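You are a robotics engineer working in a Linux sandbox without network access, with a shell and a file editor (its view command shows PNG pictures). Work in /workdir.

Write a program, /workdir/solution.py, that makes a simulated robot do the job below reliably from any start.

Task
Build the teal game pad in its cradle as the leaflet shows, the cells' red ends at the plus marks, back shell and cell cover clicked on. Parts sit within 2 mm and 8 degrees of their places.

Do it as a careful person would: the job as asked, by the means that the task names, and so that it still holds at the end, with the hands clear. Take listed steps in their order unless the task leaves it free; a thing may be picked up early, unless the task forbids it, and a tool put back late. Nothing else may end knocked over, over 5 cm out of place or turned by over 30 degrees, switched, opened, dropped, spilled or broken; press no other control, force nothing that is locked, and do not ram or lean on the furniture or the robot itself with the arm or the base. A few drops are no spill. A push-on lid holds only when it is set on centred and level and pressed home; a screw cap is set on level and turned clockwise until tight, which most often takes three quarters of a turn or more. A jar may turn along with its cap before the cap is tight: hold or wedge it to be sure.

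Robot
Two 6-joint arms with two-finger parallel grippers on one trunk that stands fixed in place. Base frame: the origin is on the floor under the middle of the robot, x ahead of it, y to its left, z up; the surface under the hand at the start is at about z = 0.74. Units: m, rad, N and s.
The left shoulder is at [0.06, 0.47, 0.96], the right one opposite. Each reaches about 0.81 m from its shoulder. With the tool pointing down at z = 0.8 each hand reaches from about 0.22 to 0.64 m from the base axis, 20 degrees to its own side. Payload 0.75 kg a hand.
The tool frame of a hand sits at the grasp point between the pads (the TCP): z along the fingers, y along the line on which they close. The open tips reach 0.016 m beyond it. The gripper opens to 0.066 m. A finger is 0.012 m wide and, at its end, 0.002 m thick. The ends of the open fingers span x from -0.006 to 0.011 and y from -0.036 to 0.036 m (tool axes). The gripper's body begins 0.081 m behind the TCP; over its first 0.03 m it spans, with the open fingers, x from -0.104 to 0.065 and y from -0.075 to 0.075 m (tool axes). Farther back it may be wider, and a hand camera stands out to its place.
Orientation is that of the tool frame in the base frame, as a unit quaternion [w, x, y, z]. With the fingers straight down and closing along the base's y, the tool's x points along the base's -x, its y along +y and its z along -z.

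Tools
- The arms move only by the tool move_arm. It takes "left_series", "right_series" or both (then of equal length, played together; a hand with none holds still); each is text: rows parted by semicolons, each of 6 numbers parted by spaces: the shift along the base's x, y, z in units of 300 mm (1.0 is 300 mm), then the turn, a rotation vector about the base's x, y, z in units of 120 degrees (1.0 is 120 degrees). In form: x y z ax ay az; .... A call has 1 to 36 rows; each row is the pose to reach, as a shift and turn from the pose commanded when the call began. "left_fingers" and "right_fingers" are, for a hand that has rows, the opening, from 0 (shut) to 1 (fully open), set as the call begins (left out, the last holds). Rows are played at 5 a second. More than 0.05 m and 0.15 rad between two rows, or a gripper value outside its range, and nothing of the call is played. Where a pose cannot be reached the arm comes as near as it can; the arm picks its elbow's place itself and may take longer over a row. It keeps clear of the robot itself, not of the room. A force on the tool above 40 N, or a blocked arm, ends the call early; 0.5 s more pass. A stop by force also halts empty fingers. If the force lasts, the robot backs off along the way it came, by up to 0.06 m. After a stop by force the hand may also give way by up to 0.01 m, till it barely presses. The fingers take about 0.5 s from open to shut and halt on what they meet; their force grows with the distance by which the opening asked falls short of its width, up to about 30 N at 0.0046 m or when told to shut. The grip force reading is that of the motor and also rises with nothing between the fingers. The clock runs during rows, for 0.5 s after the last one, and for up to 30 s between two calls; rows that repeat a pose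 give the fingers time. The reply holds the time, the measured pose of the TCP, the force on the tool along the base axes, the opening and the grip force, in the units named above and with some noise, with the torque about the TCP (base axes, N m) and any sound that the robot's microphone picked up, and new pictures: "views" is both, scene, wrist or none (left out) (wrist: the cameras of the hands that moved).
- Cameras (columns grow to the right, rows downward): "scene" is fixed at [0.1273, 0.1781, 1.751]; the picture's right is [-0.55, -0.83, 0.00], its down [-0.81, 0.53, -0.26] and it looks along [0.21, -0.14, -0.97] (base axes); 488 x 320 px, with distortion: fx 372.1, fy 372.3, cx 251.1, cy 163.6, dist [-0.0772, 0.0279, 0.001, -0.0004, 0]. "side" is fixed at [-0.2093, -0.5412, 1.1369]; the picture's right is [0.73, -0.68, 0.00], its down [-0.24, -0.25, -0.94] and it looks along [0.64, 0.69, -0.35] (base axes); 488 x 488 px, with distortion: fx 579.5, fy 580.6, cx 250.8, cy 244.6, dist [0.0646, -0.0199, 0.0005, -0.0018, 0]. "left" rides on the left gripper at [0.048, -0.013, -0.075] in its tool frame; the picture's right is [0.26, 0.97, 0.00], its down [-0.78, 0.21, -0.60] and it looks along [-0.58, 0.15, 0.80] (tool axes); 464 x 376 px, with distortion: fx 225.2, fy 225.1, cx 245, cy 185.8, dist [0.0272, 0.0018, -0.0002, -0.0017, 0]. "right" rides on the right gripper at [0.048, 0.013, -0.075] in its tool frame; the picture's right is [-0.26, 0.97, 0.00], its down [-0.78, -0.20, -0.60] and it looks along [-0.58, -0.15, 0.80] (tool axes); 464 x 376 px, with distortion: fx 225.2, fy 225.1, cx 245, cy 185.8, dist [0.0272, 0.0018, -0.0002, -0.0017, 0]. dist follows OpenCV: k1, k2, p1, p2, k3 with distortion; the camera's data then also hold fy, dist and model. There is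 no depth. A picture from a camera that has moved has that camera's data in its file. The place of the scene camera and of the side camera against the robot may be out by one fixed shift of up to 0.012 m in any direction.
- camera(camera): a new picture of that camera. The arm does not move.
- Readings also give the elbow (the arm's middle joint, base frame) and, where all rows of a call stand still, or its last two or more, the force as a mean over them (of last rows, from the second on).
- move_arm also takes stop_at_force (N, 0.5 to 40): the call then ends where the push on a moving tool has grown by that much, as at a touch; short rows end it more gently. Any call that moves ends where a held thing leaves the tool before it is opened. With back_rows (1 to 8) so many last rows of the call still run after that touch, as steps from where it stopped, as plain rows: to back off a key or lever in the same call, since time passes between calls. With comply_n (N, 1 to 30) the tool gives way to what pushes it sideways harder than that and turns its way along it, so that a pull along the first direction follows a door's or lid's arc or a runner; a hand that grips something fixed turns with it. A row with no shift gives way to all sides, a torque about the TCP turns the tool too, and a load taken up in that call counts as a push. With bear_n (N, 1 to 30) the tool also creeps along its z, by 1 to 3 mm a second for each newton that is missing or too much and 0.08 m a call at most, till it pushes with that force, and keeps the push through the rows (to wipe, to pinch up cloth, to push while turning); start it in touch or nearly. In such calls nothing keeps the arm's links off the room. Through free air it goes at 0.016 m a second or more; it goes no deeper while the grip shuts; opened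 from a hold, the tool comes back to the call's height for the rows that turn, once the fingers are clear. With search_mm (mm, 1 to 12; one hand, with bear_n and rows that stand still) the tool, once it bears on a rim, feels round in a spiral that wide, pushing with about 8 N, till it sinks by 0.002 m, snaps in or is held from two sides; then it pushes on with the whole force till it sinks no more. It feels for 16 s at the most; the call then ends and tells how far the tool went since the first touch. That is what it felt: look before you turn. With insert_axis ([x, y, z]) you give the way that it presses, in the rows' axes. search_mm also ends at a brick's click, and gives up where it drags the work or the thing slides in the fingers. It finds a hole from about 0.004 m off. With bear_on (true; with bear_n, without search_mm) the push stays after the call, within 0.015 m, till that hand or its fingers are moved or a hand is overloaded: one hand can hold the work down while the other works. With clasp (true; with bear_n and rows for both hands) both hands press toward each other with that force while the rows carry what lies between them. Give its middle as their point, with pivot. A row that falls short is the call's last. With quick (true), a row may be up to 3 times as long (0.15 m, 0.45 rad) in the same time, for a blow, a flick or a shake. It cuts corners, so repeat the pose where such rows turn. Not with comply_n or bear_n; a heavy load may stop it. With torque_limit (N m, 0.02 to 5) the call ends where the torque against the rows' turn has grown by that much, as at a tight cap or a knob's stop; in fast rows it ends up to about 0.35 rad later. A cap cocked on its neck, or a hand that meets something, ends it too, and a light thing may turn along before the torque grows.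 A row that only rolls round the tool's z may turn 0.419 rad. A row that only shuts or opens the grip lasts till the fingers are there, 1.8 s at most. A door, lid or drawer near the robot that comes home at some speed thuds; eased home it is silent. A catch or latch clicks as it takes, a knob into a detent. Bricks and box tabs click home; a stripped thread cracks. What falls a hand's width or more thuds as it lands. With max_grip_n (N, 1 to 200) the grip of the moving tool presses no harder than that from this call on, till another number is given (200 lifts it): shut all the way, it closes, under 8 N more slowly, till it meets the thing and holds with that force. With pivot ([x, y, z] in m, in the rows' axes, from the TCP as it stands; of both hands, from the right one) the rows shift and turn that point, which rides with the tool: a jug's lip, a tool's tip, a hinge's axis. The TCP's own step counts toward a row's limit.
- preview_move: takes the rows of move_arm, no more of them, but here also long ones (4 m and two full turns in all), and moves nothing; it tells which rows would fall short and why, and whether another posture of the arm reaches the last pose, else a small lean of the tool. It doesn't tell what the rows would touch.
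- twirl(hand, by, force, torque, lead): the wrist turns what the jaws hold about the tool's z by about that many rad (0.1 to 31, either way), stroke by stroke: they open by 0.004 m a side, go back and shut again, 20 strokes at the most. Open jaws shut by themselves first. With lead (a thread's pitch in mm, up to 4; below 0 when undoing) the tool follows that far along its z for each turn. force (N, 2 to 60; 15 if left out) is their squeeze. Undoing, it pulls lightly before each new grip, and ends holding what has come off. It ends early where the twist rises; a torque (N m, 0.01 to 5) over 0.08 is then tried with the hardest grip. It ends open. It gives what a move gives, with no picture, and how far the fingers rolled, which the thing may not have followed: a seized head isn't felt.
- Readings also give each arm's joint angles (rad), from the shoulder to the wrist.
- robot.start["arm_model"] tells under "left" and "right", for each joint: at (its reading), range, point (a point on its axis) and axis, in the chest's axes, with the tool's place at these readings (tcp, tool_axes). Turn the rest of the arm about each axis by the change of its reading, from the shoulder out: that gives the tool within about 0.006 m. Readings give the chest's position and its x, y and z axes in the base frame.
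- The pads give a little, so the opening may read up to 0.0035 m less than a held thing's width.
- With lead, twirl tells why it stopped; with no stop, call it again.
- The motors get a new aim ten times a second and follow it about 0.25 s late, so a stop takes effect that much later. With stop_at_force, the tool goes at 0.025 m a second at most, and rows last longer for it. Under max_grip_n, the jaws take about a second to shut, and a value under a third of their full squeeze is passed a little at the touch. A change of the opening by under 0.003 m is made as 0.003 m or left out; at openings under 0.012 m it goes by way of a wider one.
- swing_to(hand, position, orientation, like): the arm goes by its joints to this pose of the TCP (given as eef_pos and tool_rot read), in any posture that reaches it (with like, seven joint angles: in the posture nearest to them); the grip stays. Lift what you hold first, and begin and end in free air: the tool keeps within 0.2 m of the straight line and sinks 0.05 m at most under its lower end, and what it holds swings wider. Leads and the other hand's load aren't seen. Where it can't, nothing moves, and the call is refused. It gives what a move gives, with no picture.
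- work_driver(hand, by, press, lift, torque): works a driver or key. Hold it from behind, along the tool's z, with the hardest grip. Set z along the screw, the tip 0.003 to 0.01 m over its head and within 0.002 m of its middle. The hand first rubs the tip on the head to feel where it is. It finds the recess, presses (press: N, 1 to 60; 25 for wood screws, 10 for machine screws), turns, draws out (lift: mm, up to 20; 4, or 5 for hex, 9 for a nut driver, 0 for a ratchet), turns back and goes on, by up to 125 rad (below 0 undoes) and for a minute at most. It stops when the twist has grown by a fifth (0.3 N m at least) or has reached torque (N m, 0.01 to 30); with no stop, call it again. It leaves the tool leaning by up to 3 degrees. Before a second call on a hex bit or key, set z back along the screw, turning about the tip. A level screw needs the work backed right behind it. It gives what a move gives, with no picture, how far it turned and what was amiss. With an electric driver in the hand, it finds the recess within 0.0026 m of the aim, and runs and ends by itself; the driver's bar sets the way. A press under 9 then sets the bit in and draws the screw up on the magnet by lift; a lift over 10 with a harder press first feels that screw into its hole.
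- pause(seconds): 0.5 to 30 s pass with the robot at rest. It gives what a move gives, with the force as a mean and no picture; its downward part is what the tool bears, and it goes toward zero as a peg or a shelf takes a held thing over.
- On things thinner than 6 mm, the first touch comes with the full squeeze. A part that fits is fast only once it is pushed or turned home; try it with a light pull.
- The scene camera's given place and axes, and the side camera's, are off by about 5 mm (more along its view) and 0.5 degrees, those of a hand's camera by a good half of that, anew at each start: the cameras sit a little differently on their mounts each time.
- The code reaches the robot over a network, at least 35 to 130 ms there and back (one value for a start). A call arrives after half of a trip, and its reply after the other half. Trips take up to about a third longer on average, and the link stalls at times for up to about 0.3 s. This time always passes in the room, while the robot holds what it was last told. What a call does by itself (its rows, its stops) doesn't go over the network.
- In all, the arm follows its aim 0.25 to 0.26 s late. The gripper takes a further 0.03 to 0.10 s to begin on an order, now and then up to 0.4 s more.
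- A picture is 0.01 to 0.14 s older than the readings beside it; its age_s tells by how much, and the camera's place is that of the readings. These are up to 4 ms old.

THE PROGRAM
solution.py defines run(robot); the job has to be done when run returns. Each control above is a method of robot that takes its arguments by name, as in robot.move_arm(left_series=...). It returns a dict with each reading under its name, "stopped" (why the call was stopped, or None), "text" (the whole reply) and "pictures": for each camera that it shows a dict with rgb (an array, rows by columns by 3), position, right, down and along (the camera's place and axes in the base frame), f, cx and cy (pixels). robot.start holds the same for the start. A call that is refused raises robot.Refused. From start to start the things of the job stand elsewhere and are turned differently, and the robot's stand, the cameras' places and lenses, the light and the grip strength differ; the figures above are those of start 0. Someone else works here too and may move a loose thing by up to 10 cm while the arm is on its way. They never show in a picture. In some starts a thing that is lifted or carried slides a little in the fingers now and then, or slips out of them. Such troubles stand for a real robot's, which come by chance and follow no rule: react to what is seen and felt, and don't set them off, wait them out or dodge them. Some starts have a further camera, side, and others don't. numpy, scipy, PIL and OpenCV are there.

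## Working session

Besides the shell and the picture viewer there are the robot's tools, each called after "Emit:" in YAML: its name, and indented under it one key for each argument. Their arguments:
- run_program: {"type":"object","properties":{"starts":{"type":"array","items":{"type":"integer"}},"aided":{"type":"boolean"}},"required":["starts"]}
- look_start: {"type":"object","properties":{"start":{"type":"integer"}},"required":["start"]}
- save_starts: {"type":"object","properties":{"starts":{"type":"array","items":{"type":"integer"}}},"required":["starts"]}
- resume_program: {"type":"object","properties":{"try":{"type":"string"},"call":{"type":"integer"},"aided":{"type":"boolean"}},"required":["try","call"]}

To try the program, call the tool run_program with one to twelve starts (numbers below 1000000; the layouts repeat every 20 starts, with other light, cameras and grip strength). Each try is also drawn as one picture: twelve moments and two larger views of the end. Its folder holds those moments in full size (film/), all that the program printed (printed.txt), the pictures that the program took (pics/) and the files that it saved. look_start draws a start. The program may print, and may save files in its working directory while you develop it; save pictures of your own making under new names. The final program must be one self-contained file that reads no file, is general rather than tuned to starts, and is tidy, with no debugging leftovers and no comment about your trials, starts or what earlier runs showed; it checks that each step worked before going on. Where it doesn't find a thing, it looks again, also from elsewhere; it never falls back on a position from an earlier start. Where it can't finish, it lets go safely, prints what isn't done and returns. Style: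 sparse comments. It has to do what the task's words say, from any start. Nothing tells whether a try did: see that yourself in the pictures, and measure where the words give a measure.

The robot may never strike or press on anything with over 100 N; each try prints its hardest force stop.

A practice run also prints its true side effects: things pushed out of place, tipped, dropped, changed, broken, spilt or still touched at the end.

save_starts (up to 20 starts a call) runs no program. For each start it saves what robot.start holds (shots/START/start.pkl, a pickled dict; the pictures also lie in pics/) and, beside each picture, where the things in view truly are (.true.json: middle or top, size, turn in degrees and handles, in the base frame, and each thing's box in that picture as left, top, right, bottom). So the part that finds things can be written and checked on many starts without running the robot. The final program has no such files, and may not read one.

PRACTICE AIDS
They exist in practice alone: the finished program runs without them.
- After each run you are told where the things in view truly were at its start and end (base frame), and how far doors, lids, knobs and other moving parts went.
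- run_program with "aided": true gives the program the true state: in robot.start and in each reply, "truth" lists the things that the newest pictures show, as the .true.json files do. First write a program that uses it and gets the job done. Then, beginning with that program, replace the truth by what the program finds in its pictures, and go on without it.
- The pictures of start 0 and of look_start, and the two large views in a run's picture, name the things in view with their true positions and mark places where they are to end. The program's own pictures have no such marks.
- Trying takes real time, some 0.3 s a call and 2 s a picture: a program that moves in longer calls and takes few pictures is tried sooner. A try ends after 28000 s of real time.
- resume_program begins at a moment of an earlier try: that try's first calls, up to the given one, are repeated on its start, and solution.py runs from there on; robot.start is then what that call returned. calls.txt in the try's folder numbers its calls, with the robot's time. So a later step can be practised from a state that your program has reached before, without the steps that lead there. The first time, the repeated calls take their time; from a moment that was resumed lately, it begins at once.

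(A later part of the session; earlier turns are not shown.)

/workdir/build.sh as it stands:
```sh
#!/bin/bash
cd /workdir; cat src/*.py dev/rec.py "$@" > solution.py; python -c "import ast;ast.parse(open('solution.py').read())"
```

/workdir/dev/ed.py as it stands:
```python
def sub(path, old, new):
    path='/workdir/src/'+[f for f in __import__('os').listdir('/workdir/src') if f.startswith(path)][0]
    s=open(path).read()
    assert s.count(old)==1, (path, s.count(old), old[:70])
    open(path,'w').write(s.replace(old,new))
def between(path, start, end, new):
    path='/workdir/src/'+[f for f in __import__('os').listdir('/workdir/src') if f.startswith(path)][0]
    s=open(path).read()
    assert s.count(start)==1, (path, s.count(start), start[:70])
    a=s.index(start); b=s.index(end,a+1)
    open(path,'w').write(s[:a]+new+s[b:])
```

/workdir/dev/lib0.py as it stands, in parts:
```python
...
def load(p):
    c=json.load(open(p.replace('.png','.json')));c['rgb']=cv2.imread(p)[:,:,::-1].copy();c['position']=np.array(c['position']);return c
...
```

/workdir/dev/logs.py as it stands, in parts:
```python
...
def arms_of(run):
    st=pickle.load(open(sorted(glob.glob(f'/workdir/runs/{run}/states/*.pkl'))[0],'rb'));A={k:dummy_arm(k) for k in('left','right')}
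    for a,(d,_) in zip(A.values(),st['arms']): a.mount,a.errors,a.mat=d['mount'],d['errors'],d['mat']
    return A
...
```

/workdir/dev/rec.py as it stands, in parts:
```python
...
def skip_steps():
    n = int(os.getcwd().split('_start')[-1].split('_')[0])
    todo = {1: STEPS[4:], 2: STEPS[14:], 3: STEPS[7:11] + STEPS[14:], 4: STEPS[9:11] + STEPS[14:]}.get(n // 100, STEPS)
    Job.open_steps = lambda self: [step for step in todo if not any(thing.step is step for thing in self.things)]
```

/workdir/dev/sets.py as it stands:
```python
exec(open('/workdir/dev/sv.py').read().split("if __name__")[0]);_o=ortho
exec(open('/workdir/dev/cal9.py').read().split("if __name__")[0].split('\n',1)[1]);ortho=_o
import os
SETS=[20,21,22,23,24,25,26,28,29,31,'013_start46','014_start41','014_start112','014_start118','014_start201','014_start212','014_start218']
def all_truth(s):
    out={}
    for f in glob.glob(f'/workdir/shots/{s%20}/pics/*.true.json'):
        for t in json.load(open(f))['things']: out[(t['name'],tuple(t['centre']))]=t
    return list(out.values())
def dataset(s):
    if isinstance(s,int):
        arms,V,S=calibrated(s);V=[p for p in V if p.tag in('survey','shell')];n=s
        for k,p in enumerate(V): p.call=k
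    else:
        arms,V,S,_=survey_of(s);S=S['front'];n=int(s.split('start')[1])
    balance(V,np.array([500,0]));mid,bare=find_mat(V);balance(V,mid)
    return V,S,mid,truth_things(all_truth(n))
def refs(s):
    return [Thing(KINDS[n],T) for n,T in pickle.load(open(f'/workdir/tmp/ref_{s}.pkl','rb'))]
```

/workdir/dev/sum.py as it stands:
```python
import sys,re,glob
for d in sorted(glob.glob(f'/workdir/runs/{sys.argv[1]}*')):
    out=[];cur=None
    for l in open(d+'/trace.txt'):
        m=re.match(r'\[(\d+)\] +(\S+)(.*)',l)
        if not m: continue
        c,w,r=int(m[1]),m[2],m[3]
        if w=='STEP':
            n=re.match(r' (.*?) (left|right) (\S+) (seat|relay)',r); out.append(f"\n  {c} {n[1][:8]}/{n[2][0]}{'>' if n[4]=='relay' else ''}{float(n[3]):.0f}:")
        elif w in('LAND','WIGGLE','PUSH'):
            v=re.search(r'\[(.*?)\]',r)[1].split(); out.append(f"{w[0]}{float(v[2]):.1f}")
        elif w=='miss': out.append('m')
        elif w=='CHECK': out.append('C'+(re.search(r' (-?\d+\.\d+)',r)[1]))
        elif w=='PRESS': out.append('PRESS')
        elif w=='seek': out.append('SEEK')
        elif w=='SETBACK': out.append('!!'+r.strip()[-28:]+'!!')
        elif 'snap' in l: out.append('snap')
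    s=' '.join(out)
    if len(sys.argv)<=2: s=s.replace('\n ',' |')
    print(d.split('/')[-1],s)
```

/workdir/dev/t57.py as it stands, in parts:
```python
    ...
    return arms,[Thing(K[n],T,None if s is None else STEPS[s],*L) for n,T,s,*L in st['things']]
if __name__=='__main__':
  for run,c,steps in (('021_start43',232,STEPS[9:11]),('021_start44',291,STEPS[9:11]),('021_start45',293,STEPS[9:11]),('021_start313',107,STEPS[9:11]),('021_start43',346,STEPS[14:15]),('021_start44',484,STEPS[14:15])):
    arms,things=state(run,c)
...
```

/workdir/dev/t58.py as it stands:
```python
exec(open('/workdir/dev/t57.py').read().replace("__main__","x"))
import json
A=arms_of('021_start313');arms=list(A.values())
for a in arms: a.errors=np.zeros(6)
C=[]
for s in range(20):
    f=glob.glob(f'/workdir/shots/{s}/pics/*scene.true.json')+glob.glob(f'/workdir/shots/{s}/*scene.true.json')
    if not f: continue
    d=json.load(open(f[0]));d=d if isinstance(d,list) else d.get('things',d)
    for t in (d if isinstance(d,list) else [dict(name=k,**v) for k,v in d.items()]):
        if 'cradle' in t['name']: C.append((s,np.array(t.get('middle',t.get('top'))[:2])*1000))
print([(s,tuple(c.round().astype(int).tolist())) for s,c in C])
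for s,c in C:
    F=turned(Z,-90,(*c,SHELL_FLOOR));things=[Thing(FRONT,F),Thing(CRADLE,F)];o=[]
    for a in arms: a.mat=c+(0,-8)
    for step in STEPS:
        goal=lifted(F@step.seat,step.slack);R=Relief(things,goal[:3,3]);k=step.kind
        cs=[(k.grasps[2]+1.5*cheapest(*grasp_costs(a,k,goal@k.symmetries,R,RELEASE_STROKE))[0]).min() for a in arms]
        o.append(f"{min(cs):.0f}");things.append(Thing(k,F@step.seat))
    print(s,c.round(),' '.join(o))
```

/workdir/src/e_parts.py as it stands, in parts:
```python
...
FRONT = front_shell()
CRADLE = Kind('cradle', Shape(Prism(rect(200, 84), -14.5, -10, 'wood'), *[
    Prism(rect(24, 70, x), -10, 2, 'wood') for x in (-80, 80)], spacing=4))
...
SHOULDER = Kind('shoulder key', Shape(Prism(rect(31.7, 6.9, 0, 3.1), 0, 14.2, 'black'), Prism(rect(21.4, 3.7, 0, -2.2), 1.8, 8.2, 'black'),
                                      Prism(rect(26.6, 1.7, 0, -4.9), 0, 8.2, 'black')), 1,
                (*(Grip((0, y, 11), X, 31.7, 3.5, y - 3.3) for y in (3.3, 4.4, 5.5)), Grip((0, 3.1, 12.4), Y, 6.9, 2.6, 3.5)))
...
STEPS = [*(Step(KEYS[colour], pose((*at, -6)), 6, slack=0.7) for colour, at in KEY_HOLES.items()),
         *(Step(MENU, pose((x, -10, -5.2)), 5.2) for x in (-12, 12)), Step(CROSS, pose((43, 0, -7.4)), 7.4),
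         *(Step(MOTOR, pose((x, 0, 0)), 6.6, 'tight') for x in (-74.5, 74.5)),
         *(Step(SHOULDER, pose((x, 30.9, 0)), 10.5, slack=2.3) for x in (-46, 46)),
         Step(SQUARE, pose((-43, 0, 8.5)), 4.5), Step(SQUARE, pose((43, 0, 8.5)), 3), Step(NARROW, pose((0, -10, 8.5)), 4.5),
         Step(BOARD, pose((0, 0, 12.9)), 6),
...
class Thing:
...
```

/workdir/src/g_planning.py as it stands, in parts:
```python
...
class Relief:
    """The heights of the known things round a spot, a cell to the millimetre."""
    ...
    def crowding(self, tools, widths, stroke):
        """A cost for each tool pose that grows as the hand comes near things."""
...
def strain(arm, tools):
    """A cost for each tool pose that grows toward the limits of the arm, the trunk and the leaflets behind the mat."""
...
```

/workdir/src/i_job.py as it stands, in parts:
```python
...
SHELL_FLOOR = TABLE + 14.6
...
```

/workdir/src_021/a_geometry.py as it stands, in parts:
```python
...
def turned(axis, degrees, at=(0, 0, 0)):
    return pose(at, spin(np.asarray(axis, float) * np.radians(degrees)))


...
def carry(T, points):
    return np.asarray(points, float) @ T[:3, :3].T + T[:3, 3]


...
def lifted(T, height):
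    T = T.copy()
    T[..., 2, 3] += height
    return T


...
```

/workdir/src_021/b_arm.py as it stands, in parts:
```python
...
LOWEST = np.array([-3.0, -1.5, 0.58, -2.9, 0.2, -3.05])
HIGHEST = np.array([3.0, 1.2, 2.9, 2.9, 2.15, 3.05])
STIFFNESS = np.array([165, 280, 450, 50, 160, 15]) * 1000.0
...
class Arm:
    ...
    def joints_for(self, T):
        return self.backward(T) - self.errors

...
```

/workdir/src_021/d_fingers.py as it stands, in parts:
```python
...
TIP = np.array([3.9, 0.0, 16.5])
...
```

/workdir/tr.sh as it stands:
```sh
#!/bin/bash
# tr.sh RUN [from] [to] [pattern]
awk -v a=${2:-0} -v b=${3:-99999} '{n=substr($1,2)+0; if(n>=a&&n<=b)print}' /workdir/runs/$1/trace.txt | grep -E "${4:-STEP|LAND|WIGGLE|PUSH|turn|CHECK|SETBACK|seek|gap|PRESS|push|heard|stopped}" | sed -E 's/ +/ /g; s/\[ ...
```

```bash
cd /workdir && python - <<'EOF'
import json
d=json.load(open('shots/0/pics/000_scene.true.json'))
print([t['name'] for t in d['things']], d.keys())
print([t for t in d['things'] if 'shoulder' in t['name']])
EOF
grep -n "shell\|cradle" dev/sets.py | head -5; ls runs/021_start43; grep -o '"name": "shoulder[^}]*}' -r runs/021_start43/*.json | head
```

```text
['orange round key', 'purple round key', 'white round key', 'pink round key', 'cross key', 'menu key', 'menu key', 'shoulder key', 'rumble motor', 'shoulder key', 'rumble motor', 'square contact pad', 'square contact pad', 'narrow contact pad', 'circuit board', 'pad cell'] dict_keys(['time_s', 'things'])
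[{'name': 'shoulder key', 'centre': [0.393, -0.107, 0.747], 'size': [0.032, 0.013, 0.015], 'yaw': 131.0, 'tilt': 0, 'foot_top_z': [0.74, 0.755], 'box': [279, 118, 285, 130]}, {'name': 'shoulder key', 'centre': [0.339, 0.188, 0.747], 'size': [0.032, 0.013, 0.015], 'yaw': -168.0, 'tilt': 0, 'foot_top_z': [0.74, 0.755], 'box': [199, 190, 210, 201]}]
12:        arms,V,S=calibrated(s);V=[p for p in V if p.tag in('survey','shell')];n=s
calls.txt
film
film.png
log.pkl
pics
printed.txt
solution.py
states
trace.txtgrep: runs/021_start43/*.json: No such file or directory
```

```bash
cd /workdir && python - <<'EOF'
s=open('dev/t58.py').read()
a=s.index("C=[]");b=s.index("for s,c in C:")
open('dev/t58.py','w').write(s[:a]+"C=[(0,np.array(c,float)) for c in ((365,-50),(365,140),(450,0),(450,45),(500,0),(500,45),(535,0),(535,45),(535,90),(535,-50))]\n"+s[b:])
EOF
python dev/t58.py; python - <<'EOF'
import pickle,glob
for r in sorted(glob.glob('/workdir/runs/0[12]*')):
    fs=glob.glob(r+'/states/*.pkl')
    if fs:
        st=pickle.load(open(fs[0],'rb'));print(r.split('start')[1],st['things'][0][1][:2,3].round().astype(int),end='; ')
EOF
```

```text
0 [365. -50.] 2 1 1 1 1 1 1 0 0 2 1 2 2 1 0 0 12 0 0
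0 [365. 140.] 2 1 1 1 1 1 1 0 0 1 1 2 2 1 0 0 12 0 0
0 [450.   0.] 2 2 2 1 3 3 1 0 0 3 3 3 3 1 2 1 12 1 2
0 [450.  45.] 2 1 1 1 1 3 3 0 0 2 6 2 4 1 0 0 12 0 1
0 [500.   0.] 4 4 5 3 6 5 2 1 1 5 5 6 5 2 3 3 12 2 4
0 [500.  45.] 2 2 2 1 3 5 4 0 1 3 10 3 8 1 2 1 12 1 2
0 [535.   0.] 7 7 7 5 8 7 4 1 1 8 8 9 8 4 5 5 13 4 7
0 [535.  45.] 4 4 5 3 5 8 5 1 2 5 inf 6 15 2 3 3 12 2 4
0 [535.  90.] 2 2 2 1 3 5 3 0 2 3 8 3 8 1 1 1 12 1 2
0 [535. -50.] 10 13 5 7 8 5 2 2 1 27 5 15 5 2 3 2 12 2 4
46 [376  -3]; 112 [478   0]; 118 [478  -1]; 201 [476  -5]; 212 [476  -4]; 218 [477  -1]; 41 [476  -6]; 212 [479  -4]; 104 [477 -11]; 105 [474  -6]; 307 [470   2]; 409 [429 100]; 42 [478  42]; 43 [479 -48]; 302 [474  49]; 304 [477 -12]; 313 [527  43]; 43 [480 -48]; 44 [476  -9]; 45 [474  -6]; 
```

```bash
cd /workdir && cat > dev/t59.py <<'EOF'
exec(open('/workdir/dev/t57.py').read().replace("__main__","x"))
np.set_printoptions(precision=2,suppress=True,linewidth=200)
A=arms_of('021_start313');arms=list(A.values());print([a.errors for a in arms])
for a in arms: a.errors=np.zeros(6)
c=np.array([533,43.]);F=turned(Z,-90,(*c,SHELL_FLOOR));things=[Thing(FRONT,F),Thing(CRADLE,F)]+[Thing(s.kind,F@s.seat) for s in STEPS[:10]]
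step=STEPS[10];goal=lifted(F@step.seat,step.slack);R=Relief(things,goal[:3,3]);G,W,own=SHOULDER.grasps
for a in arms:
    a.mat=c+(0,-8);T=goal@G;lean=np.degrees(np.arccos(-T[:,2,2]));s1,s2=strain(a,T),strain(a,lifted(T,65))
    k=np.flatnonzero(np.isfinite(s1)&(lean<60));cr=R.crowding(T[k],W[k],3.5) if len(k) else []
    for i in np.argsort(s1[k]+cr+own[k])[:8]:
        j=k[i];print(a.side,W[j],'lean',round(lean[j]),'cam',round(T[j,2,0],1),'own',round(own[j],1),'strain',round(s1[j],1),round(s2[j],1),'crowd',round(cr[i],1),carry(G[j],TIP),a.joints_for(T[j]))
EOF
python dev/t59.py
```

```text
[array([ 0.01,  0.  , -0.  , -0.02, -0.01, -0.03]), array([-0.01, -0.  , -0.  ,  0.02,  0.02,  0.01])]
right 31.7 lean 48 cam -0.7 own 3.0 strain 2.7 1.1 crowd 2.9 [ 0.    3.56 10.77] [ 0.93  1.19  0.73 -0.89  0.87  1.4 ]
right 31.7 lean 54 cam -0.8 own 3.0 strain 1.8 0.5 crowd 5.3 [ 0.    3.58 10.79] [ 0.95  1.18  0.81 -1.08  0.84  1.59]
right 31.7 lean 54 cam -0.8 own 4.1 strain 1.9 0.5 crowd 4.5 [ 0.    4.68 10.79] [ 0.95  1.18  0.8  -1.08  0.84  1.58]
right 31.7 lean 54 cam -0.8 own 5.2 strain 2.1 0.6 crowd 4.5 [ 0.    5.78 10.79] [ 0.95  1.19  0.79 -1.08  0.84  1.58]
right 31.7 lean 54 cam -0.8 own 1.6 strain 1.9 0.5 crowd 13.4 [ 0.    4.43 10.18] [ 0.95  1.18  0.8  -1.08  0.84  1.59]
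right 31.7 lean 54 cam -0.8 own 2.7 strain 2.1 0.6 crowd 13.4 [ 0.    5.53 10.18] [ 0.95  1.19  0.79 -1.08  0.84  1.58]
right 31.7 lean 54 cam -0.8 own 3.8 strain 2.3 0.6 crowd 13.4 [ 0.    6.63 10.18] [ 0.94  1.19  0.79 -1.08  0.84  1.58]
right 31.7 lean 48 cam 0.7 own 4.1 strain 2.4 0.9 crowd 15.5 [ 0.    4.66 10.77] [ 0.93  1.19  0.75 -0.91  0.86 -1.71]
```

```bash
cd /workdir && python - <<'EOF'
exec(open('/workdir/dev/ed.py').read())
sub('b',"np.array([3.0, 1.2, 2.9","np.array([3.0, 1.225, 2.9")
import pickle
s=pickle.load(open('shots/0/start.pkl','rb'))
print([j['range'] for j in s['arm_model']['right']['joints']] if 'joints' in s['arm_model']['right'] else s['arm_model']['right'])
EOF
sed -i 's/((365,-50),(365,140),(450,0),(450,45),(500,0),(500,45),(535,0),(535,45),(535,90),(535,-50))/((535,45),(540,40),(545,45))/' dev/t58.py; python dev/t58.py; grep -h "stopped" runs/02*/trace.txt | cut -c1-200 | head; python dev/t57.py | tail -4
```

```text
{'at': [1.06535, 0.37751, 0.0, 1.00077, 0.00052, 1.77657, 1.06395], 'range': [[-3.05433, 3.05433], [-1.81514, 1.22173], [0.0, 0.0], [0.03491, 3.10669], [-3.05433, 3.05433], [-1.8326, 2.19911], [-3.05433, 3.05433]], 'point': [[0.06, -0.47, -0.0481], [0.06, -0.47, 0.0], [0.06, -0.47, 0.0], [0.1403, -0.3248, 0.2569], [0.2354, -0.1531, 0.2952], [0.2829, -0.0672, 0.3144], [0.2822, -0.0684, 0.2096]], 'axis': [[0.0, 0.0, 1.0], [-0.875, 0.4842, 0.0], [0.0, 0.0, 0.0], [-0.875, 0.4842, 0.0], [0.4752, 0.8588, 0.1915], [-0.875, 0.4841, 0.0005], [-0.0068, -0.0112, -0.9999]], 'slides': [False, False, False, False, False, False, False], 'tcp': [0.2816, -0.0694, 0.1146], 'tool_axes': [[-1.0, -0.0007, 0.006], [-0.0008, 0.9999, -0.0112], [-0.006, -0.0112, -0.9999]]}
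0 [535.  45.] 4 4 5 3 5 8 5 1 2 5 23 6 14 2 3 3 12 2 4
0 [540.  40.] 5 5 6 3 6 9 6 1 2 5 21 6 15 3 3 4 12 3 5
0 [545.  45.] 5 5 7 3 6 9 6 1 2 5 inf 6 18 3 3 4 12 3 5
[125] {'stopped': 'stopped in row 4 (right hand): the held thing left the tool; the commanded pose is now the measured one', 'stopped in row 4 (right hand)': 'the held thing left the tool; the command
[125] stopped stopped in row 4 (right hand): the held thing left the tool; the commanded pose is now the measured one []
[125] SETBACK the right arm stopped: stopped in row 4 (right hand): the held thing left the tool; the commanded pose is now the measured one
[181] {'stopped': 'stopped in row 4 (left hand): the held thing left the tool; the commanded pose is now the measured one', 'stopped in row 4 (left hand)': 'the held thing left the tool; the commanded
[181] stopped stopped in row 4 (left hand): the held thing left the tool; the commanded pose is now the measured one []
[181] SETBACK the left arm stopped: stopped in row 4 (left hand): the held thing left the tool; the commanded pose is now the measured one
021_start313 right 8.3 False 31.7 [0.  3.3 7.5] 0 0 stroke 11 1.3
021_start313 right 29.9 False 31.7 [0.  3.7 7.5] 6 6 stroke 11 1.4
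021_start43 left 4.6 False 56.2 [0. 3. 5.] 10 0 stroke 11 2.8
021_start44 left 8.5 False 56.2 [0.  8.1 6.3] 21 18 stroke 11 2.7
```

```bash
cd /workdir && sed -i 's/4: STEPS\[9:11\] + STEPS\[14:\]}/4: STEPS[9:11] + STEPS[14:], 5: STEPS[9:11]}/' dev/rec.py && ./build.sh && python -m pyflakes solution.py 2>/dev/null | head
```

```text
(no output)
```

Emit:
run_program:
  starts: [47,48,49,50,53,54]

```text
start 47: the program ran to its end; ended at 1510 s after 497 calls; force stops 0; side effects: none; picture: runs/022_start47/film.png
truly, at the start (base frame, m): orange round key middle [0.425, -0.179, 0.747], turned 124.0 degrees; purple round key middle [0.388, -0.12, 0.747], turned 11.0 degrees; white round key middle [0.497, -0.165, 0.747], turned -46.0 degrees; pink round key middle [0.301, 0.173, 0.747], turned -2.0 degrees; cross key middle [0.569, -0.207, 0.749], turned 102.0 degrees; menu key middle [0.338, -0.063, 0.747], turned 116.0 degrees; menu key middle [0.503, -0.22, 0.747], turned 148.0 degrees; shoulder key middle [0.465, -0.267, 0.747], turned 88.0 degrees; rumble motor middle [0.274, 0.041, 0.752], turned -6.0 degrees; shoulder key middle [0.315, -0.365, 0.747], turned -139.0 degrees; rumble motor middle [0.33, -0.306, 0.752], turned -114.0 degrees; square contact pad middle [0.481, 0.257, 0.756], turned -102.0 degrees; square contact pad middle [0.467, 0.192, 0.756], turned -102.0 degrees; narrow contact pad middle [0.456, 0.141, 0.756], turned -12.0 degrees; circuit board middle [0.358, 0.111, 0.756], turned 71.0 degrees; pad cell middle [0.36, 0.078, 0.747], turned 163.0 degrees
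truly, at the end (base frame, m): orange round key middle [0.49, 0.037, 0.756], turned 80.0 degrees; purple round key middle [0.475, 0.023, 0.756], turned 124.0 degrees; white round key middle [0.461, 0.037, 0.756], turned 51.0 degrees; pink round key middle [0.475, 0.052, 0.756], turned 125.0 degrees; cross key middle [0.474, -0.049, 0.758], turned 180.0 degrees; menu key middle [0.465, -0.017, 0.757], turned 90.0 degrees; menu key middle [0.465, 0.007, 0.757], turned 90.0 degrees; shoulder key middle [0.537, 0.049, 0.746], turned -72.0 degrees; rumble motor middle [0.475, 0.069, 0.767], turned -171.0 degrees; shoulder key middle [0.507, 0.04, 0.764], turned -90.0 degrees; rumble motor middle [0.474, -0.08, 0.767], turned 36.0 degrees; square contact pad middle [0.481, 0.257, 0.756], turned -102.0 degrees; square contact pad middle [0.467, 0.192, 0.756], turned -102.0 degrees; narrow contact pad middle [0.456, 0.141, 0.756], turned -12.0 degrees; circuit board middle [0.358, 0.111, 0.756], turned 71.0 degrees; pad cell middle [0.36, 0.078, 0.747], turned 163.0 degrees
orange key: the orange key is not where it was
shoulder key: the shoulder key is not in its seat
shoulder key: the shoulder key is not in its seat
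shoulder key: the shoulder key cannot be reached
shoulder key: the shoulder key cannot be reached
shoulder key: the shoulder key cannot be reached
shoulder key: the shoulder key cannot be reached
Not done: shoulder key, square pad, square pad, narrow pad, board, cell, cell, back shell, cover
real 1686 cpu 186 sim 1508.7

start 48: the program ran to its end; ended at 1837 s after 604 calls; force stops 0; side effects: none; picture: runs/022_start48/film.png
truly, at the start (base frame, m): orange round key middle [0.396, -0.388, 0.747], turned 86.0 degrees; purple round key middle [0.486, -0.298, 0.747], turned 156.0 degrees; white round key middle [0.345, -0.244, 0.747], turned -99.0 degrees; pink round key middle [0.382, -0.192, 0.747], turned -147.0 degrees; cross key middle [0.692, -0.251, 0.749], turned -116.0 degrees; menu key middle [0.49, -0.177, 0.747], turned 172.0 degrees; menu key middle [0.42, -0.237, 0.747], turned -9.0 degrees; shoulder key middle [0.549, -0.195, 0.747], turned 45.0 degrees; rumble motor middle [0.289, -0.185, 0.752], turned 114.0 degrees; shoulder key middle [0.308, -0.092, 0.747], turned 21.0 degrees; rumble motor middle [0.431, -0.195, 0.752], turned 60.0 degrees; square contact pad middle [0.397, 0.225, 0.756], turned -91.0 degrees; square contact pad middle [0.396, 0.159, 0.756], turned -91.0 degrees; narrow contact pad middle [0.394, 0.107, 0.756], turned -1.0 degrees; circuit board middle [0.295, 0.076, 0.754], turned 118.0 degrees; pad cell middle [0.334, 0.012, 0.747], turned 93.0 degrees
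truly, at the end (base frame, m): orange round key middle [0.44, -0.012, 0.756], turned -107.0 degrees; purple round key middle [0.425, -0.026, 0.756], turned 78.0 degrees; white round key middle [0.412, -0.012, 0.759], turned 76.0 degrees; pink round key middle [0.426, 0.003, 0.756], turned 114.0 degrees; cross key middle [0.426, -0.097, 0.758], turned 0.0 degrees; menu key middle [0.416, -0.067, 0.757], turned 90.0 degrees; menu key middle [0.415, -0.042, 0.757], turned 90.0 degrees; shoulder key middle [0.457, -0.1, 0.764], turned -90.0 degrees; rumble motor middle [0.426, -0.129, 0.767], turned 84.0 degrees; shoulder key middle [0.457, -0.009, 0.764], turned -90.0 degrees; rumble motor middle [0.426, 0.02, 0.767], turned 14.0 degrees; square contact pad middle [0.426, -0.011, 0.768], turned -90.0 degrees; square contact pad middle [0.395, 0.16, 0.756], turned -91.0 degrees; narrow contact pad middle [0.394, 0.108, 0.756], turned -1.0 degrees; circuit board middle [0.295, 0.076, 0.754], turned 118.0 degrees; pad cell middle [0.334, 0.012, 0.747], turned 93.0 degrees
menu key: the menu key slid in the fingers
menu key: the menu key slid in the fingers
cross key: the grip on the cross key failed
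motor: the motor slid in the fingers
square pad: the square pad does not sit right
square pad: the square pad does not go in
square pad: the square pad does not sit right
square pad: the square pad does not sit right
Not done: square pad, square pad, narrow pad, board, cell, cell, back shell, cover
real 2691 cpu 100 sim 1835.3

start 49: the program ran to its end; ended at 1105 s after 402 calls; force stops 0; side effects: none; picture: runs/022_start49/film.png
truly, at the start (base frame, m): orange round key middle [0.316, -0.061, 0.747], turned 118.0 degrees; purple round key middle [0.366, -0.042, 0.747], turned -118.0 degrees; white round key middle [0.345, 0.053, 0.747], turned 72.0 degrees; pink round key middle [0.367, -0.119, 0.747], turned 22.0 degrees; cross key middle [0.468, -0.087, 0.749], turned -17.0 degrees; menu key middle [0.415, -0.098, 0.747], turned 2.0 degrees; menu key middle [0.553, -0.113, 0.747], turned 151.0 degrees; shoulder key middle [0.342, 0.16, 0.747], turned 4.0 degrees; rumble motor middle [0.592, 0.17, 0.752], turned 70.0 degrees; shoulder key middle [0.326, -0.184, 0.747], turned 72.0 degrees; rumble motor middle [0.27, 0.079, 0.752], turned -19.0 degrees; square contact pad middle [0.43, 0.354, 0.756], turned -97.0 degrees; square contact pad middle [0.422, 0.288, 0.756], turned -97.0 degrees; narrow contact pad middle [0.416, 0.237, 0.756], turned -7.0 degrees; circuit board middle [0.377, 0.326, 0.75], turned 84.0 degrees; pad cell middle [0.273, 0.151, 0.747], turned 28.0 degrees
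truly, at the end (base frame, m): orange round key middle [0.44, 0.138, 0.756], turned -46.0 degrees; purple round key middle [0.426, 0.124, 0.756], turned -12.0 degrees; white round key middle [0.41, 0.138, 0.756], turned 55.0 degrees; pink round key middle [0.425, 0.152, 0.756], turned 115.0 degrees; cross key middle [0.425, 0.051, 0.758], turned 90.0 degrees; menu key middle [0.415, 0.107, 0.757], turned -90.0 degrees; menu key middle [0.415, 0.083, 0.757], turned 90.0 degrees; shoulder key middle [0.342, 0.16, 0.747], turned 4.0 degrees; rumble motor middle [0.424, 0.025, 0.768], turned 4.0 degrees; shoulder key middle [0.326, -0.184, 0.747], turned 72.0 degrees; rumble motor middle [0.425, 0.169, 0.767], turned 56.0 degrees; square contact pad middle [0.43, 0.354, 0.756], turned -97.0 degrees; square contact pad middle [0.422, 0.288, 0.756], turned -97.0 degrees; narrow contact pad middle [0.416, 0.237, 0.756], turned -7.0 degrees; circuit board middle [0.377, 0.326, 0.75], turned 84.0 degrees; pad cell middle [0.273, 0.151, 0.747], turned 28.0 degrees
motor: the motor is not in its seat
motor: no motor is to be seen
motor: no motor is to be seen
motor: no motor is to be seen
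Not done: motor, shoulder key, shoulder key, square pad, square pad, narrow pad, board, cell, cell, back shell, cover
real 1229 cpu 86 sim 1103.2

start 50: the program ran to its end; ended at 1235 s after 459 calls; force stops 0; side effects: gp shoulder0 is still touched; picture: runs/022_start50/film.png
truly, at the start (base frame, m): orange round key middle [0.597, -0.234, 0.747], turned 0.0 degrees; purple round key middle [0.565, -0.097, 0.747], turned 70.0 degrees; white round key middle [0.448, -0.162, 0.747], turned -110.0 degrees; pink round key middle [0.428, -0.302, 0.747], turned -114.0 degrees; cross key middle [0.49, -0.22, 0.749], turned 105.0 degrees; menu key middle [0.486, -0.282, 0.747], turned 132.0 degrees; menu key middle [0.55, -0.182, 0.747], turned 45.0 degrees; shoulder key middle [0.491, -0.126, 0.747], turned -176.0 degrees; rumble motor middle [0.624, -0.109, 0.752], turned -151.0 degrees; shoulder key middle [0.352, 0.06, 0.747], turned 66.0 degrees; rumble motor middle [0.452, 0.046, 0.752], turned -101.0 degrees; square contact pad middle [0.585, 0.313, 0.756], turned -88.0 degrees; square contact pad middle [0.587, 0.247, 0.756], turned -88.0 degrees; narrow contact pad middle [0.589, 0.195, 0.756], turned 2.0 degrees; circuit board middle [0.693, 0.26, 0.756], turned -88.0 degrees; pad cell middle [0.403, 0.153, 0.747], turned -29.0 degrees
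truly, at the end (base frame, m): orange round key middle [0.54, 0.088, 0.758], turned -64.0 degrees; purple round key middle [0.525, 0.073, 0.759], turned -54.0 degrees; white round key middle [0.511, 0.088, 0.76], turned 39.0 degrees; pink round key middle [0.525, 0.102, 0.759], turned -39.0 degrees; cross key middle [0.525, 0.002, 0.761], turned 89.0 degrees; menu key middle [0.515, 0.057, 0.76], turned 89.0 degrees; menu key middle [0.515, 0.033, 0.758], turned 89.0 degrees; shoulder key middle [0.518, 0.027, 0.836], turned -94.0 degrees; rumble motor middle [0.524, -0.03, 0.769], turned -136.0 degrees; shoulder key middle [0.557, 0.09, 0.764], turned -91.0 degrees; rumble motor middle [0.527, 0.119, 0.769], turned -85.0 degrees; square contact pad middle [0.585, 0.313, 0.756], turned -88.0 degrees; square contact pad middle [0.587, 0.247, 0.756], turned -88.0 degrees; narrow contact pad middle [0.589, 0.195, 0.756], turned 2.0 degrees; circuit board middle [0.693, 0.26, 0.756], turned -88.0 degrees; pad cell middle [0.403, 0.153, 0.747], turned -29.0 degrees
orange key: the orange key is not where it was
cross key: the grip on the cross key failed
shoulder key: the left arm stopped: out of reach
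shoulder key: the left arm stopped: out of reach
shoulder key: it found no way there; nothing moved
shoulder key: it found no way there; nothing moved
Not done: shoulder key, square pad, square pad, narrow pad, board, cell, cell, back shell, cover
real 1384 cpu 93 sim 1233.5

start 53: the program ran to its end; ended at 1405 s after 481 calls; force stops 0; side effects: none; picture: runs/022_start53/film.png
truly, at the start (base frame, m): orange round key middle [0.404, -0.118, 0.747], turned 122.0 degrees; purple round key middle [0.611, -0.078, 0.747], turned 178.0 degrees; white round key middle [0.348, -0.151, 0.747], turned -23.0 degrees; pink round key middle [0.615, -0.156, 0.747], turned -41.0 degrees; cross key middle [0.617, -0.285, 0.749], turned 21.0 degrees; menu key middle [0.492, -0.275, 0.747], turned -116.0 degrees; menu key middle [0.482, -0.159, 0.747], turned -131.0 degrees; shoulder key middle [0.452, -0.293, 0.747], turned 94.0 degrees; rumble motor middle [0.362, 0.012, 0.752], turned 117.0 degrees; shoulder key middle [0.402, -0.058, 0.747], turned 122.0 degrees; rumble motor middle [0.358, -0.219, 0.752], turned -117.0 degrees; square contact pad middle [0.459, 0.327, 0.756], turned -87.0 degrees; square contact pad middle [0.461, 0.261, 0.756], turned -87.0 degrees; narrow contact pad middle [0.464, 0.209, 0.756], turned 3.0 degrees; circuit board middle [0.432, -0.021, 0.755], turned -107.0 degrees; pad cell middle [0.374, 0.114, 0.747], turned -64.0 degrees
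truly, at the end (base frame, m): orange round key middle [0.54, 0.089, 0.756], turned 147.0 degrees; purple round key middle [0.525, 0.074, 0.756], turned 32.0 degrees; white round key middle [0.51, 0.088, 0.756], turned 125.0 degrees; pink round key middle [0.524, 0.103, 0.756], turned 169.0 degrees; cross key middle [0.525, 0.003, 0.758], turned 0.0 degrees; menu key middle [0.515, 0.057, 0.757], turned -90.0 degrees; menu key middle [0.515, 0.033, 0.757], turned -90.0 degrees; shoulder key middle [0.556, 0.092, 0.764], turned -90.0 degrees; rumble motor middle [0.524, 0.12, 0.767], turned -141.0 degrees; shoulder key middle [0.402, -0.058, 0.747], turned 122.0 degrees; rumble motor middle [0.526, -0.029, 0.767], turned 35.0 degrees; square contact pad middle [0.459, 0.327, 0.756], turned -87.0 degrees; square contact pad middle [0.461, 0.261, 0.756], turned -87.0 degrees; narrow contact pad middle [0.464, 0.209, 0.756], turned 3.0 degrees; circuit board middle [0.432, -0.021, 0.755], turned -107.0 degrees; pad cell middle [0.374, 0.114, 0.747], turned -64.0 degrees
shoulder key: the shoulder key cannot be reached
shoulder key: the shoulder key cannot be reached
shoulder key: the shoulder key cannot be reached
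shoulder key: the shoulder key cannot be reached
Not done: shoulder key, square pad, square pad, narrow pad, board, cell, cell, back shell, cover
real 1683 cpu 132 sim 1404.0

start 54: the program ran to its end; ended at 328 s after 96 calls; force stops 0; side effects: none; picture: runs/022_start54/film.png
truly, at the start (base frame, m): orange round key middle [0.492, -0.125, 0.747], turned -23.0 degrees; purple round key middle [0.339, -0.126, 0.747], turned 25.0 degrees; white round key middle [0.424, -0.211, 0.747], turned -45.0 degrees; pink round key middle [0.408, -0.295, 0.747], turned -7.0 degrees; cross key middle [0.604, -0.277, 0.749], turned -133.0 degrees; menu key middle [0.347, 0.085, 0.747], turned 119.0 degrees; menu key middle [0.536, -0.121, 0.747], turned -68.0 degrees; shoulder key middle [0.606, -0.121, 0.747], turned -6.0 degrees; rumble motor middle [0.406, 0.015, 0.752], turned 179.0 degrees; shoulder key middle [0.465, -0.215, 0.747], turned 58.0 degrees; rumble motor middle [0.664, -0.126, 0.752], turned 65.0 degrees; square contact pad middle [0.559, 0.323, 0.756], turned -94.0 degrees; square contact pad middle [0.554, 0.257, 0.756], turned -94.0 degrees; narrow contact pad middle [0.551, 0.205, 0.756], turned -4.0 degrees; circuit board middle [0.645, 0.252, 0.758], turned 47.0 degrees; pad cell middle [0.423, 0.086, 0.747], turned 40.0 degrees
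truly, at the end (base frame, m): orange round key middle [0.492, -0.125, 0.747], turned -23.0 degrees; purple round key middle [0.339, -0.126, 0.747], turned 25.0 degrees; white round key middle [0.424, -0.211, 0.747], turned -45.0 degrees; pink round key middle [0.342, 0.023, 0.747], turned 98.0 degrees; cross key middle [0.604, -0.277, 0.749], turned -133.0 degrees; menu key middle [0.347, 0.085, 0.747], turned 119.0 degrees; menu key middle [0.536, -0.121, 0.747], turned -68.0 degrees; shoulder key middle [0.606, -0.121, 0.747], turned -6.0 degrees; rumble motor middle [0.406, 0.015, 0.752], turned 179.0 degrees; shoulder key middle [0.465, -0.215, 0.747], turned 58.0 degrees; rumble motor middle [0.664, -0.126, 0.752], turned 65.0 degrees; square contact pad middle [0.559, 0.323, 0.756], turned -94.0 degrees; square contact pad middle [0.554, 0.257, 0.756], turned -94.0 degrees; narrow contact pad middle [0.551, 0.205, 0.756], turned -4.0 degrees; circuit board middle [0.645, 0.252, 0.758], turned 47.0 degrees; pad cell middle [0.423, 0.086, 0.747], turned 40.0 degrees
pink key: the pink key is not where it was
pink key: the pink key cannot be reached
pink key: the pink key cannot be reached
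pink key: the pink key cannot be reached
Not done: pink key, orange key, purple key, white key, menu key, menu key, cross key, motor, motor, shoulder key, shoulder key, square pad, square pad, narrow pad, board, cell, cell, back shell, cover
real 288 cpu 47 sim 326.7
```

```bash
cd /workdir
sed -i "s/elif w=='CHECK': .*/elif w=='CHECK': v=re.search(r'\\\\[(.*?)\\\\]',r)[1].split(); out.append('C'+re.search(r' (-?\\\\d+\\\\.\\\\d+)',r)[1]+f'z{float(v[2]):.1f}')/" dev/sum.py && python dev/sum.py 022
```

```text
022_start47  | 49 pink key/l2: L4.1 L0.1 C0.74z1.9 C0.74z0.7  | 69 orange k/r>7: !!ange key is not where it was!! SEEK SEEK  | 80 orange k/r>8:  | 91 orange k/l3: m L3.6 L0.9 C0.72z0.4  | 114 purple k/r6: L3.6 L-0.1 C0.46z1.7 C0.48z0.4  | 136 white ke/r>6: m  | 152 white ke/l2: m L3.2 L-1.2 C0.29z0.6 C0.36z0.3  | 179 menu key/l5: SEEK SEEK SEEK  | 207 menu key/r>7: SEEK  | 210 menu key/r>7:  | 221 menu key/l3: L0.9 C0.55z0.2  | 238 menu key/linf: SEEK SEEK SEEK  | 267 menu key/r4: L3.1 L0.2 C0.41z1.7 C0.43z0.9  | 291 cross ke/r2: L4.1 L-0.4 C0.58z-0.7  | 310 motor/l0: L5.1 P-1.2 C0.62z0.3 C0.63z0.8  | 335 motor/r0: L4.5 P-1.5 C0.22z-1.0 C0.39z0.5  | 360 shoulder/r>7:  | 372 shoulder/l4: m L8.2 L8.2 W1.6 C0.12z5.4 C0.1z3.7 !!ulder key is not in its seat!! SEEK  | 403 shoulder/r>9:  | 415 shoulder/l4: L7.9 L7.9 W8.0 W7.7 L7.9 L7.7 W3.8 L0.6 C0.17z3.4 C0.15z4.2 !!ulder key is not in its seat!! SEEK  | 451 shoulder/l9: m m m m L8.6 L6.8 W-0.3 C0.51z3.0 C0.59z1.5  | 486 shoulder/linf: !!oulder key cannot be reached!! SEEK  | 489 shoulder/linf: !!oulder key cannot be reached!! SEEK  | 492 shoulder/linf: !!oulder key cannot be reached!! SEEK  | 495 shoulder/linf: !!oulder key cannot be reached!!
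022_start48  | 49 pink key/r4: L7.0 W5.7 L5.7 W-0.2 C0.65z1.1  | 68 orange k/r3: L3.7 L0.2 C0.4z0.8 C0.52z0.8  | 88 purple k/r2: L7.3 W4.3 L2.2 C0.41z0.4 C0.44z-0.1  | 110 white ke/r2: L5.0 W1.6 C0.39z1.2 C0.41z0.9  | 131 menu key/r2: L3.1 L-0.0 C0.42z0.0 C0.43z0.2  | 152 menu key/r1: !!menu key slid in the fingers!!  | 167 menu key/r1: L5.3 W5.3 W5.1 !!menu key slid in the fingers!!  | 188 menu key/r2: L2.9 L-3.0 C0.34z1.1 C0.31z0.8  | 207 cross ke/r13: SEEK  | 213 cross ke/r13: !!grip on the cross key failed!! SEEK SEEK SEEK  | 254 cross ke/r13: SEEK  | 260 cross ke/r13: L4.4 L3.2 C0.59z-0.8  | 279 motor/r1: L2.9 P-1.5 C0.69z-0.3  | 301 motor/r0: !!he motor slid in the fingers!!  | 314 motor/r0: L7.3 W3.5 P0.5 C0.6z0.6 C0.58z0.7 PRESS C0.63z0.3 C0.62z0.2  | 357 shoulder/r5: L8.1 L8.1 W8.0 W7.8 L8.2 L7.7 W8.0 W7.8 L8.0 L8.3 W7.9 W7.6 L7.9 L1.3 C0.52z1.8 C0.57z0.3  | 402 shoulder/r2: L10.5 W9.6 W4.2 L2.8 C0.56z0.3  | 422 square p/l5: L4.0 W1.6 L1.9 C0.81z2.6 C0.78z2.5 PRESS C0.76z2.7 C0.75z2.6 !!quare pad does not sit right!!  | 459 square p/l11: m m m L3.0 L2.5 W4.2 W4.3 L2.5 L2.6 W2.3 W4.5 L2.9 L2.8 W3.9 W4.2 L2.9 L2.5 W4.4 W3.9 !!he square pad does not go in!!  | 515 square p/r4: L4.1 W3.3 W4.6 L3.2 L2.4 W4.6 W2.8 L2.3 W2.4 W1.8 C0.72z2.8 C0.73z2.7 PRESS C0.76z2.9 C0.75z2.8 !!quare pad does not sit right!!  | 562 square p/r10: L3.1 L2.5 W4.6 W2.7 L2.1 W2.2 W2.5 C0.72z2.9 C0.72z2.8 PRESS C0.76z3.0 C0.75z2.8 !!quare pad does not sit right!!
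022_start49  | 49 pink key/r>6:  | 60 pink key/l2: L3.4 L0.3 C0.56z0.6  | 78 orange k/l1: L4.9 L-0.1 C0.77z0.4  | 95 purple k/l2: m m L3.0 L1.5 C0.38z0.5 C0.44z0.1  | 122 white ke/l1: L4.0 L-0.0 C0.54z0.4  | 139 menu key/r>5: m  | 155 menu key/l1: L2.3 L-0.3 C0.55z0.2  | 173 menu key/r>7: m  | 189 menu key/l2: L3.6 L-0.4 C0.3z-0.3 C0.33z0.1  | 213 cross ke/r5: m m m L5.4 L5.3 W1.5 L0.6 C0.67z-0.9  | 245 motor/l0: m L4.6 P-1.4 C0.51z1.5 C0.61z0.7  | 274 motor/l1: L6.7 W6.7 W6.9 P4.2 P0.5 C0.0z6.0 C0.02z4.9 !!the motor is not in its seat!! SEEK SEEK SEEK !!no motor is to be seen!! SEEK !!no motor is to be seen!! SEEK  | 373 motor/l18: SEEK SEEK SEEK !!no motor is to be seen!!
022_start50  | 49 pink key/r>7:  | 60 pink key/l3: m L6.1 W4.0 L2.1 C0.75z1.4 C0.74z0.8  | 86 orange k/r>7: m  | 103 orange k/l3: !!ange key is not where it was!! SEEK SEEK  | 114 orange k/l4: m m L3.7 L1.8 C0.66z0.6  | 139 purple k/r>9: m m  | 160 purple k/l4: L1.1 C0.61z1.0  | 178 white ke/r>5:  | 190 white ke/l2: m L6.1 W3.2 L0.2 C0.46z0.7  | 213 menu key/r>8:  | 225 menu key/l4: L1.4 L-0.5 C0.53z0.4  | 244 menu key/r>13: m m  | 264 menu key/l9: m L5.1 W-0.3 C0.48z0.1  | 290 cross ke/r6: !!grip on the cross key failed!! SEEK  | 305 cross ke/r6: L4.7 L2.6 C0.69z-0.9  | 323 motor/l1: L4.5 P-1.5 C0.74z-0.5 C0.71z-0.4  | 348 motor/r4: L4.0 P-2.1 C0.58z-1.2 C0.68z-0.7  | 374 shoulder/l5: m m m L9.5 W8.7 W8.5 L8.6 L5.2 L2.7 C0.63z-0.1  | 411 shoulder/r>23: m  | 427 shoulder/l20: !!ft arm stopped: out of reach!! !!ft arm stopped: out of reach!! !! no way there; nothing moved!! !! no way there; nothing moved!!
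022_start53  | 49 pink key/r>10:  | 62 pink key/l4: L3.7 L0.8 C0.74z0.9  | 81 orange k/r>7:  | 93 orange k/l3: m L2.5 L0.7 C0.7z0.6  | 115 purple k/r>12: m m  | 137 purple k/l4: m L5.2 W1.2 C0.63z0.2  | 161 white ke/r>6:  | 173 white ke/l2: L2.7 L0.1 C0.47z0.8  | 191 menu key/r>9:  | 203 menu key/l5: L1.3 L1.2 C0.41z0.5 C0.47z0.2 PRESS C0.51z0.4  | 237 menu key/r>12:  | 249 menu key/l9: L4.8 W4.8 W4.6 L1.6 L-0.4 C0.37z-0.1 C0.45z-0.0  | 283 cross ke/r7: L3.5 L3.9 W4.6 W4.7 L7.0 W2.1 L3.8 W4.7 W4.2 C0.61z-0.6  | 311 motor/l1: m L5.2 P-1.3 C0.77z-0.5 C0.73z-0.1  | 341 motor/r2: L6.8 W6.2 W6.9 P6.3 L3.6 P-1.1 C0.68z-0.9  | 378 shoulder/r>8: m  | 394 shoulder/l5: m m m L6.5 L6.7 W-2.0 C0.64z0.8 SEEK  | 443 shoulder/linf: SEEK SEEK  | 452 shoulder/linf: !!oulder key cannot be reached!! SEEK SEEK  | 461 shoulder/linf: !!oulder key cannot be reached!! SEEK SEEK  | 470 shoulder/linf: !!oulder key cannot be reached!! SEEK SEEK  | 479 shoulder/linf: !!oulder key cannot be reached!!
022_start54  | 49 pink key/r>8:  | 60 pink key/l4: !!pink key is not where it was!! SEEK SEEK SEEK  | 88 pink key/linf: !!e pink key cannot be reached!! SEEK  | 91 pink key/linf: !!e pink key cannot be reached!! SEEK  | 94 pink key/linf: !!e pink key cannot be reached!!
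```

```bash
cd /workdir && W=190 ./tr.sh 022_start47 170 402 "CHECK|seek"; W=190 ./tr.sh 022_start49 290 312 "CHECK|seek|base"; W=190 ./tr.sh 022_start48 110 131 "CHECK|base|LAND|WIG"
```

```text
[175] CHECK white key 0.29 [-0.46 0.24 0.61 2.19 -0.55 -0.] [0.69, 0.65, 0.88]
[179] CHECK white key 0.36 [-0.37 0.19 0.33 1.3 -0.04 -0.02] [0.69, 0.65, 0.88, 0.8, 0.84]
[183] seek menu key 60 0.22@[334. -56. 747.] up1.00
[189] seek menu key 170 0.22@[334. -56. 747.] up1.00 0.03@[275. -201. 744.] up0.33
[207] seek menu key 999 0.31@[671. 41. 748.] up0.43 0.28@[675. 137. 747.] up0.32
[210] seek menu key 60 0.50@[501. -211. 747.] up1.00
[238] CHECK menu key 0.55 [0.1 0.31 0.24 0.56 0.07 -0.29] [0.88, 0.9, 0.83]
[242] seek menu key 60 0.26@[668. 18. 746.] up0.32 0.23@[672. 38. 746.] up0.26
[250] seek menu key 170 0.30@[669. -59. 744.] up0.35 0.28@[666. 19. 750.] up0.28
[267] seek menu key 999 0.54@[334. -57. 748.] up1.00 0.32@[665. -118. 744.] up0.32
[284] CHECK menu key 0.41 [0.05 -0.28 1.7 3.04 -2.11 0.02] [0.71, 0.58, 0.72]
[287] CHECK menu key 0.43 [0.06 -0.1 0.93 3.1 -1.44 -0.57] [0.71, 0.57, 0.72, 0.62, 0.78]
[310] CHECK cross key 0.58 [0.01 0.47 -0.69 0.35 0.81 -0.02] [0.6, 0.57, 0.58]
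[333] CHECK motor 0.62 [-0.44 -1.34 0.29 -4.38 -1.85 0.09] [0.69, 0.79, 0.66]
[335] CHECK motor 0.63 [-0.37 -0.66 0.83 0.35 -1.69 -0.03] [0.64, 0.57, 0.64, 0.67, 0.68]
[358] CHECK motor 0.22 [0.1 1.04 -0.99 4.94 1.85 0.01] [0.54, 0.57, 0.54]
[360] CHECK motor 0.39 [0.51 0.48 0.45 2.65 1.73 -0.02] [0.55, 0.56, 0.55, 0.64, 0.67]
[396] CHECK shoulder key 0.12 [-3.29 -0.09 5.43 -9.01 -2.27 -0.43] [0.27, 0.3, 0.32]
[400] CHECK shoulder key 0.1 [-2.77 0.9 3.71 -5.14 -3.47 -0.05] [0.27, 0.3, 0.33, 0.31, 0.18]
[294] base 0.8 364 [0.39 0.32 0.05 0.02 -0.02 -0.1]
[302] base 0.8 339 [-0.24 0.21 0.16 0.03 0.01 -0.01]
[305] base 0.73 322 [-0.14 -0.06 -0.07 0.08 -0.03 0.03]
[306] base 0.68 516 [0.3 -0.27 -0.07 -0.14 -0.05 0.03]
[307] base 0.67 380 [-0.71 0.51 -0.26 0.08 -0.05 -0.1]
[307] CHECK motor 0.0 [1.22 0.37 6.01 -1.57 -4.9 -0.06] [0.6, 0.43, 0.42]
[309] base 0.7 495 [0.5 -0.57 0.22 0.15 -0.13 -0.1]
[311] base 0.69 470 [-0.19 0.89 -0.32 -0.3 0.08 0.16]
[311] CHECK motor 0.02 [1.02 0.47 4.92 -2. -5.62 -0.06] [0.59, 0.43, 0.42, 0.33, 0.37]
[110] base 0.69 453 [0.42 0.47 0.79 -0.35 -0.12 0.16]
[110] CHECK purple key 0.44 [0.31 0.05 -0.14 1.03 0.17 -0.] [0.52, 0.52, 0.7, 0.57, 0.69]
[118] base 0.65 534 [0.05 -0.63 -0.9 0.35 -0.01 0.02]
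[119] base 0.61 519 [-0.27 0.06 -0.04 -0.05 0.06 -0.]
[120] base 0.6 472 [0.11 -0.09 0.15 0.03 0.02 -0.04]
[121] base 0.59 496 [-0.15 -0.03 0.06 -0.03 -0.03 0.01]
[122] base 0.61 479 [-0.14 0.35 -0.1 0.01 0. 0.07]
[122] LAND white key [-0.02 -0.28 4.97 0.13 -0.26 0.18] [-6.61 -0.48 1.3]
[123] base 0.61 463 [0.11 0.05 -0.2 -0.03 0.02 -0.16]
[123] WIGGLE white key [0.73 -0.06 1.63 0.31 -0.44 0.34] [0.46 0.87 4.3]
[126] base 0.64 575 [-0.48 -0.32 0.19 0.01 -0.01 0.29]
[127] base 0.61 502 [-0.02 0.27 -0.05 -0.02 0.04 0.02]
[128] base 0.58 593 [-0.82 -0.77 0.01 -0.02 -0.38 -0.01]
[128] CHECK white key 0.39 [-0.41 -0.23 1.21 2.47 0.14 -0.01] [0.7, 0.69, 0.83]
[129] base 0.6 441 [0.56 0.76 0.09 0.03 0.26 -0.18]
[131] base 0.64 425 [-0.11 0.17 0.39 -0.3 0. 0.19]
[131] CHECK white key 0.41 [-0.38 -0.27 0.95 1.4 0.19 -0.01] [0.7, 0.7, 0.82, 0.74, 0.82]
```

```bash
cd /workdir && python dev/show.py 022_start47 "[175,176,177,178,179,395,396,397,398,399]" "s=1,cols=5,plain=True,full=True,gam=1"; python -c "
from PIL import Image; print(Image.open('/workdir/tmp/a.png').size)"
```

```text
(2320, 752)
```

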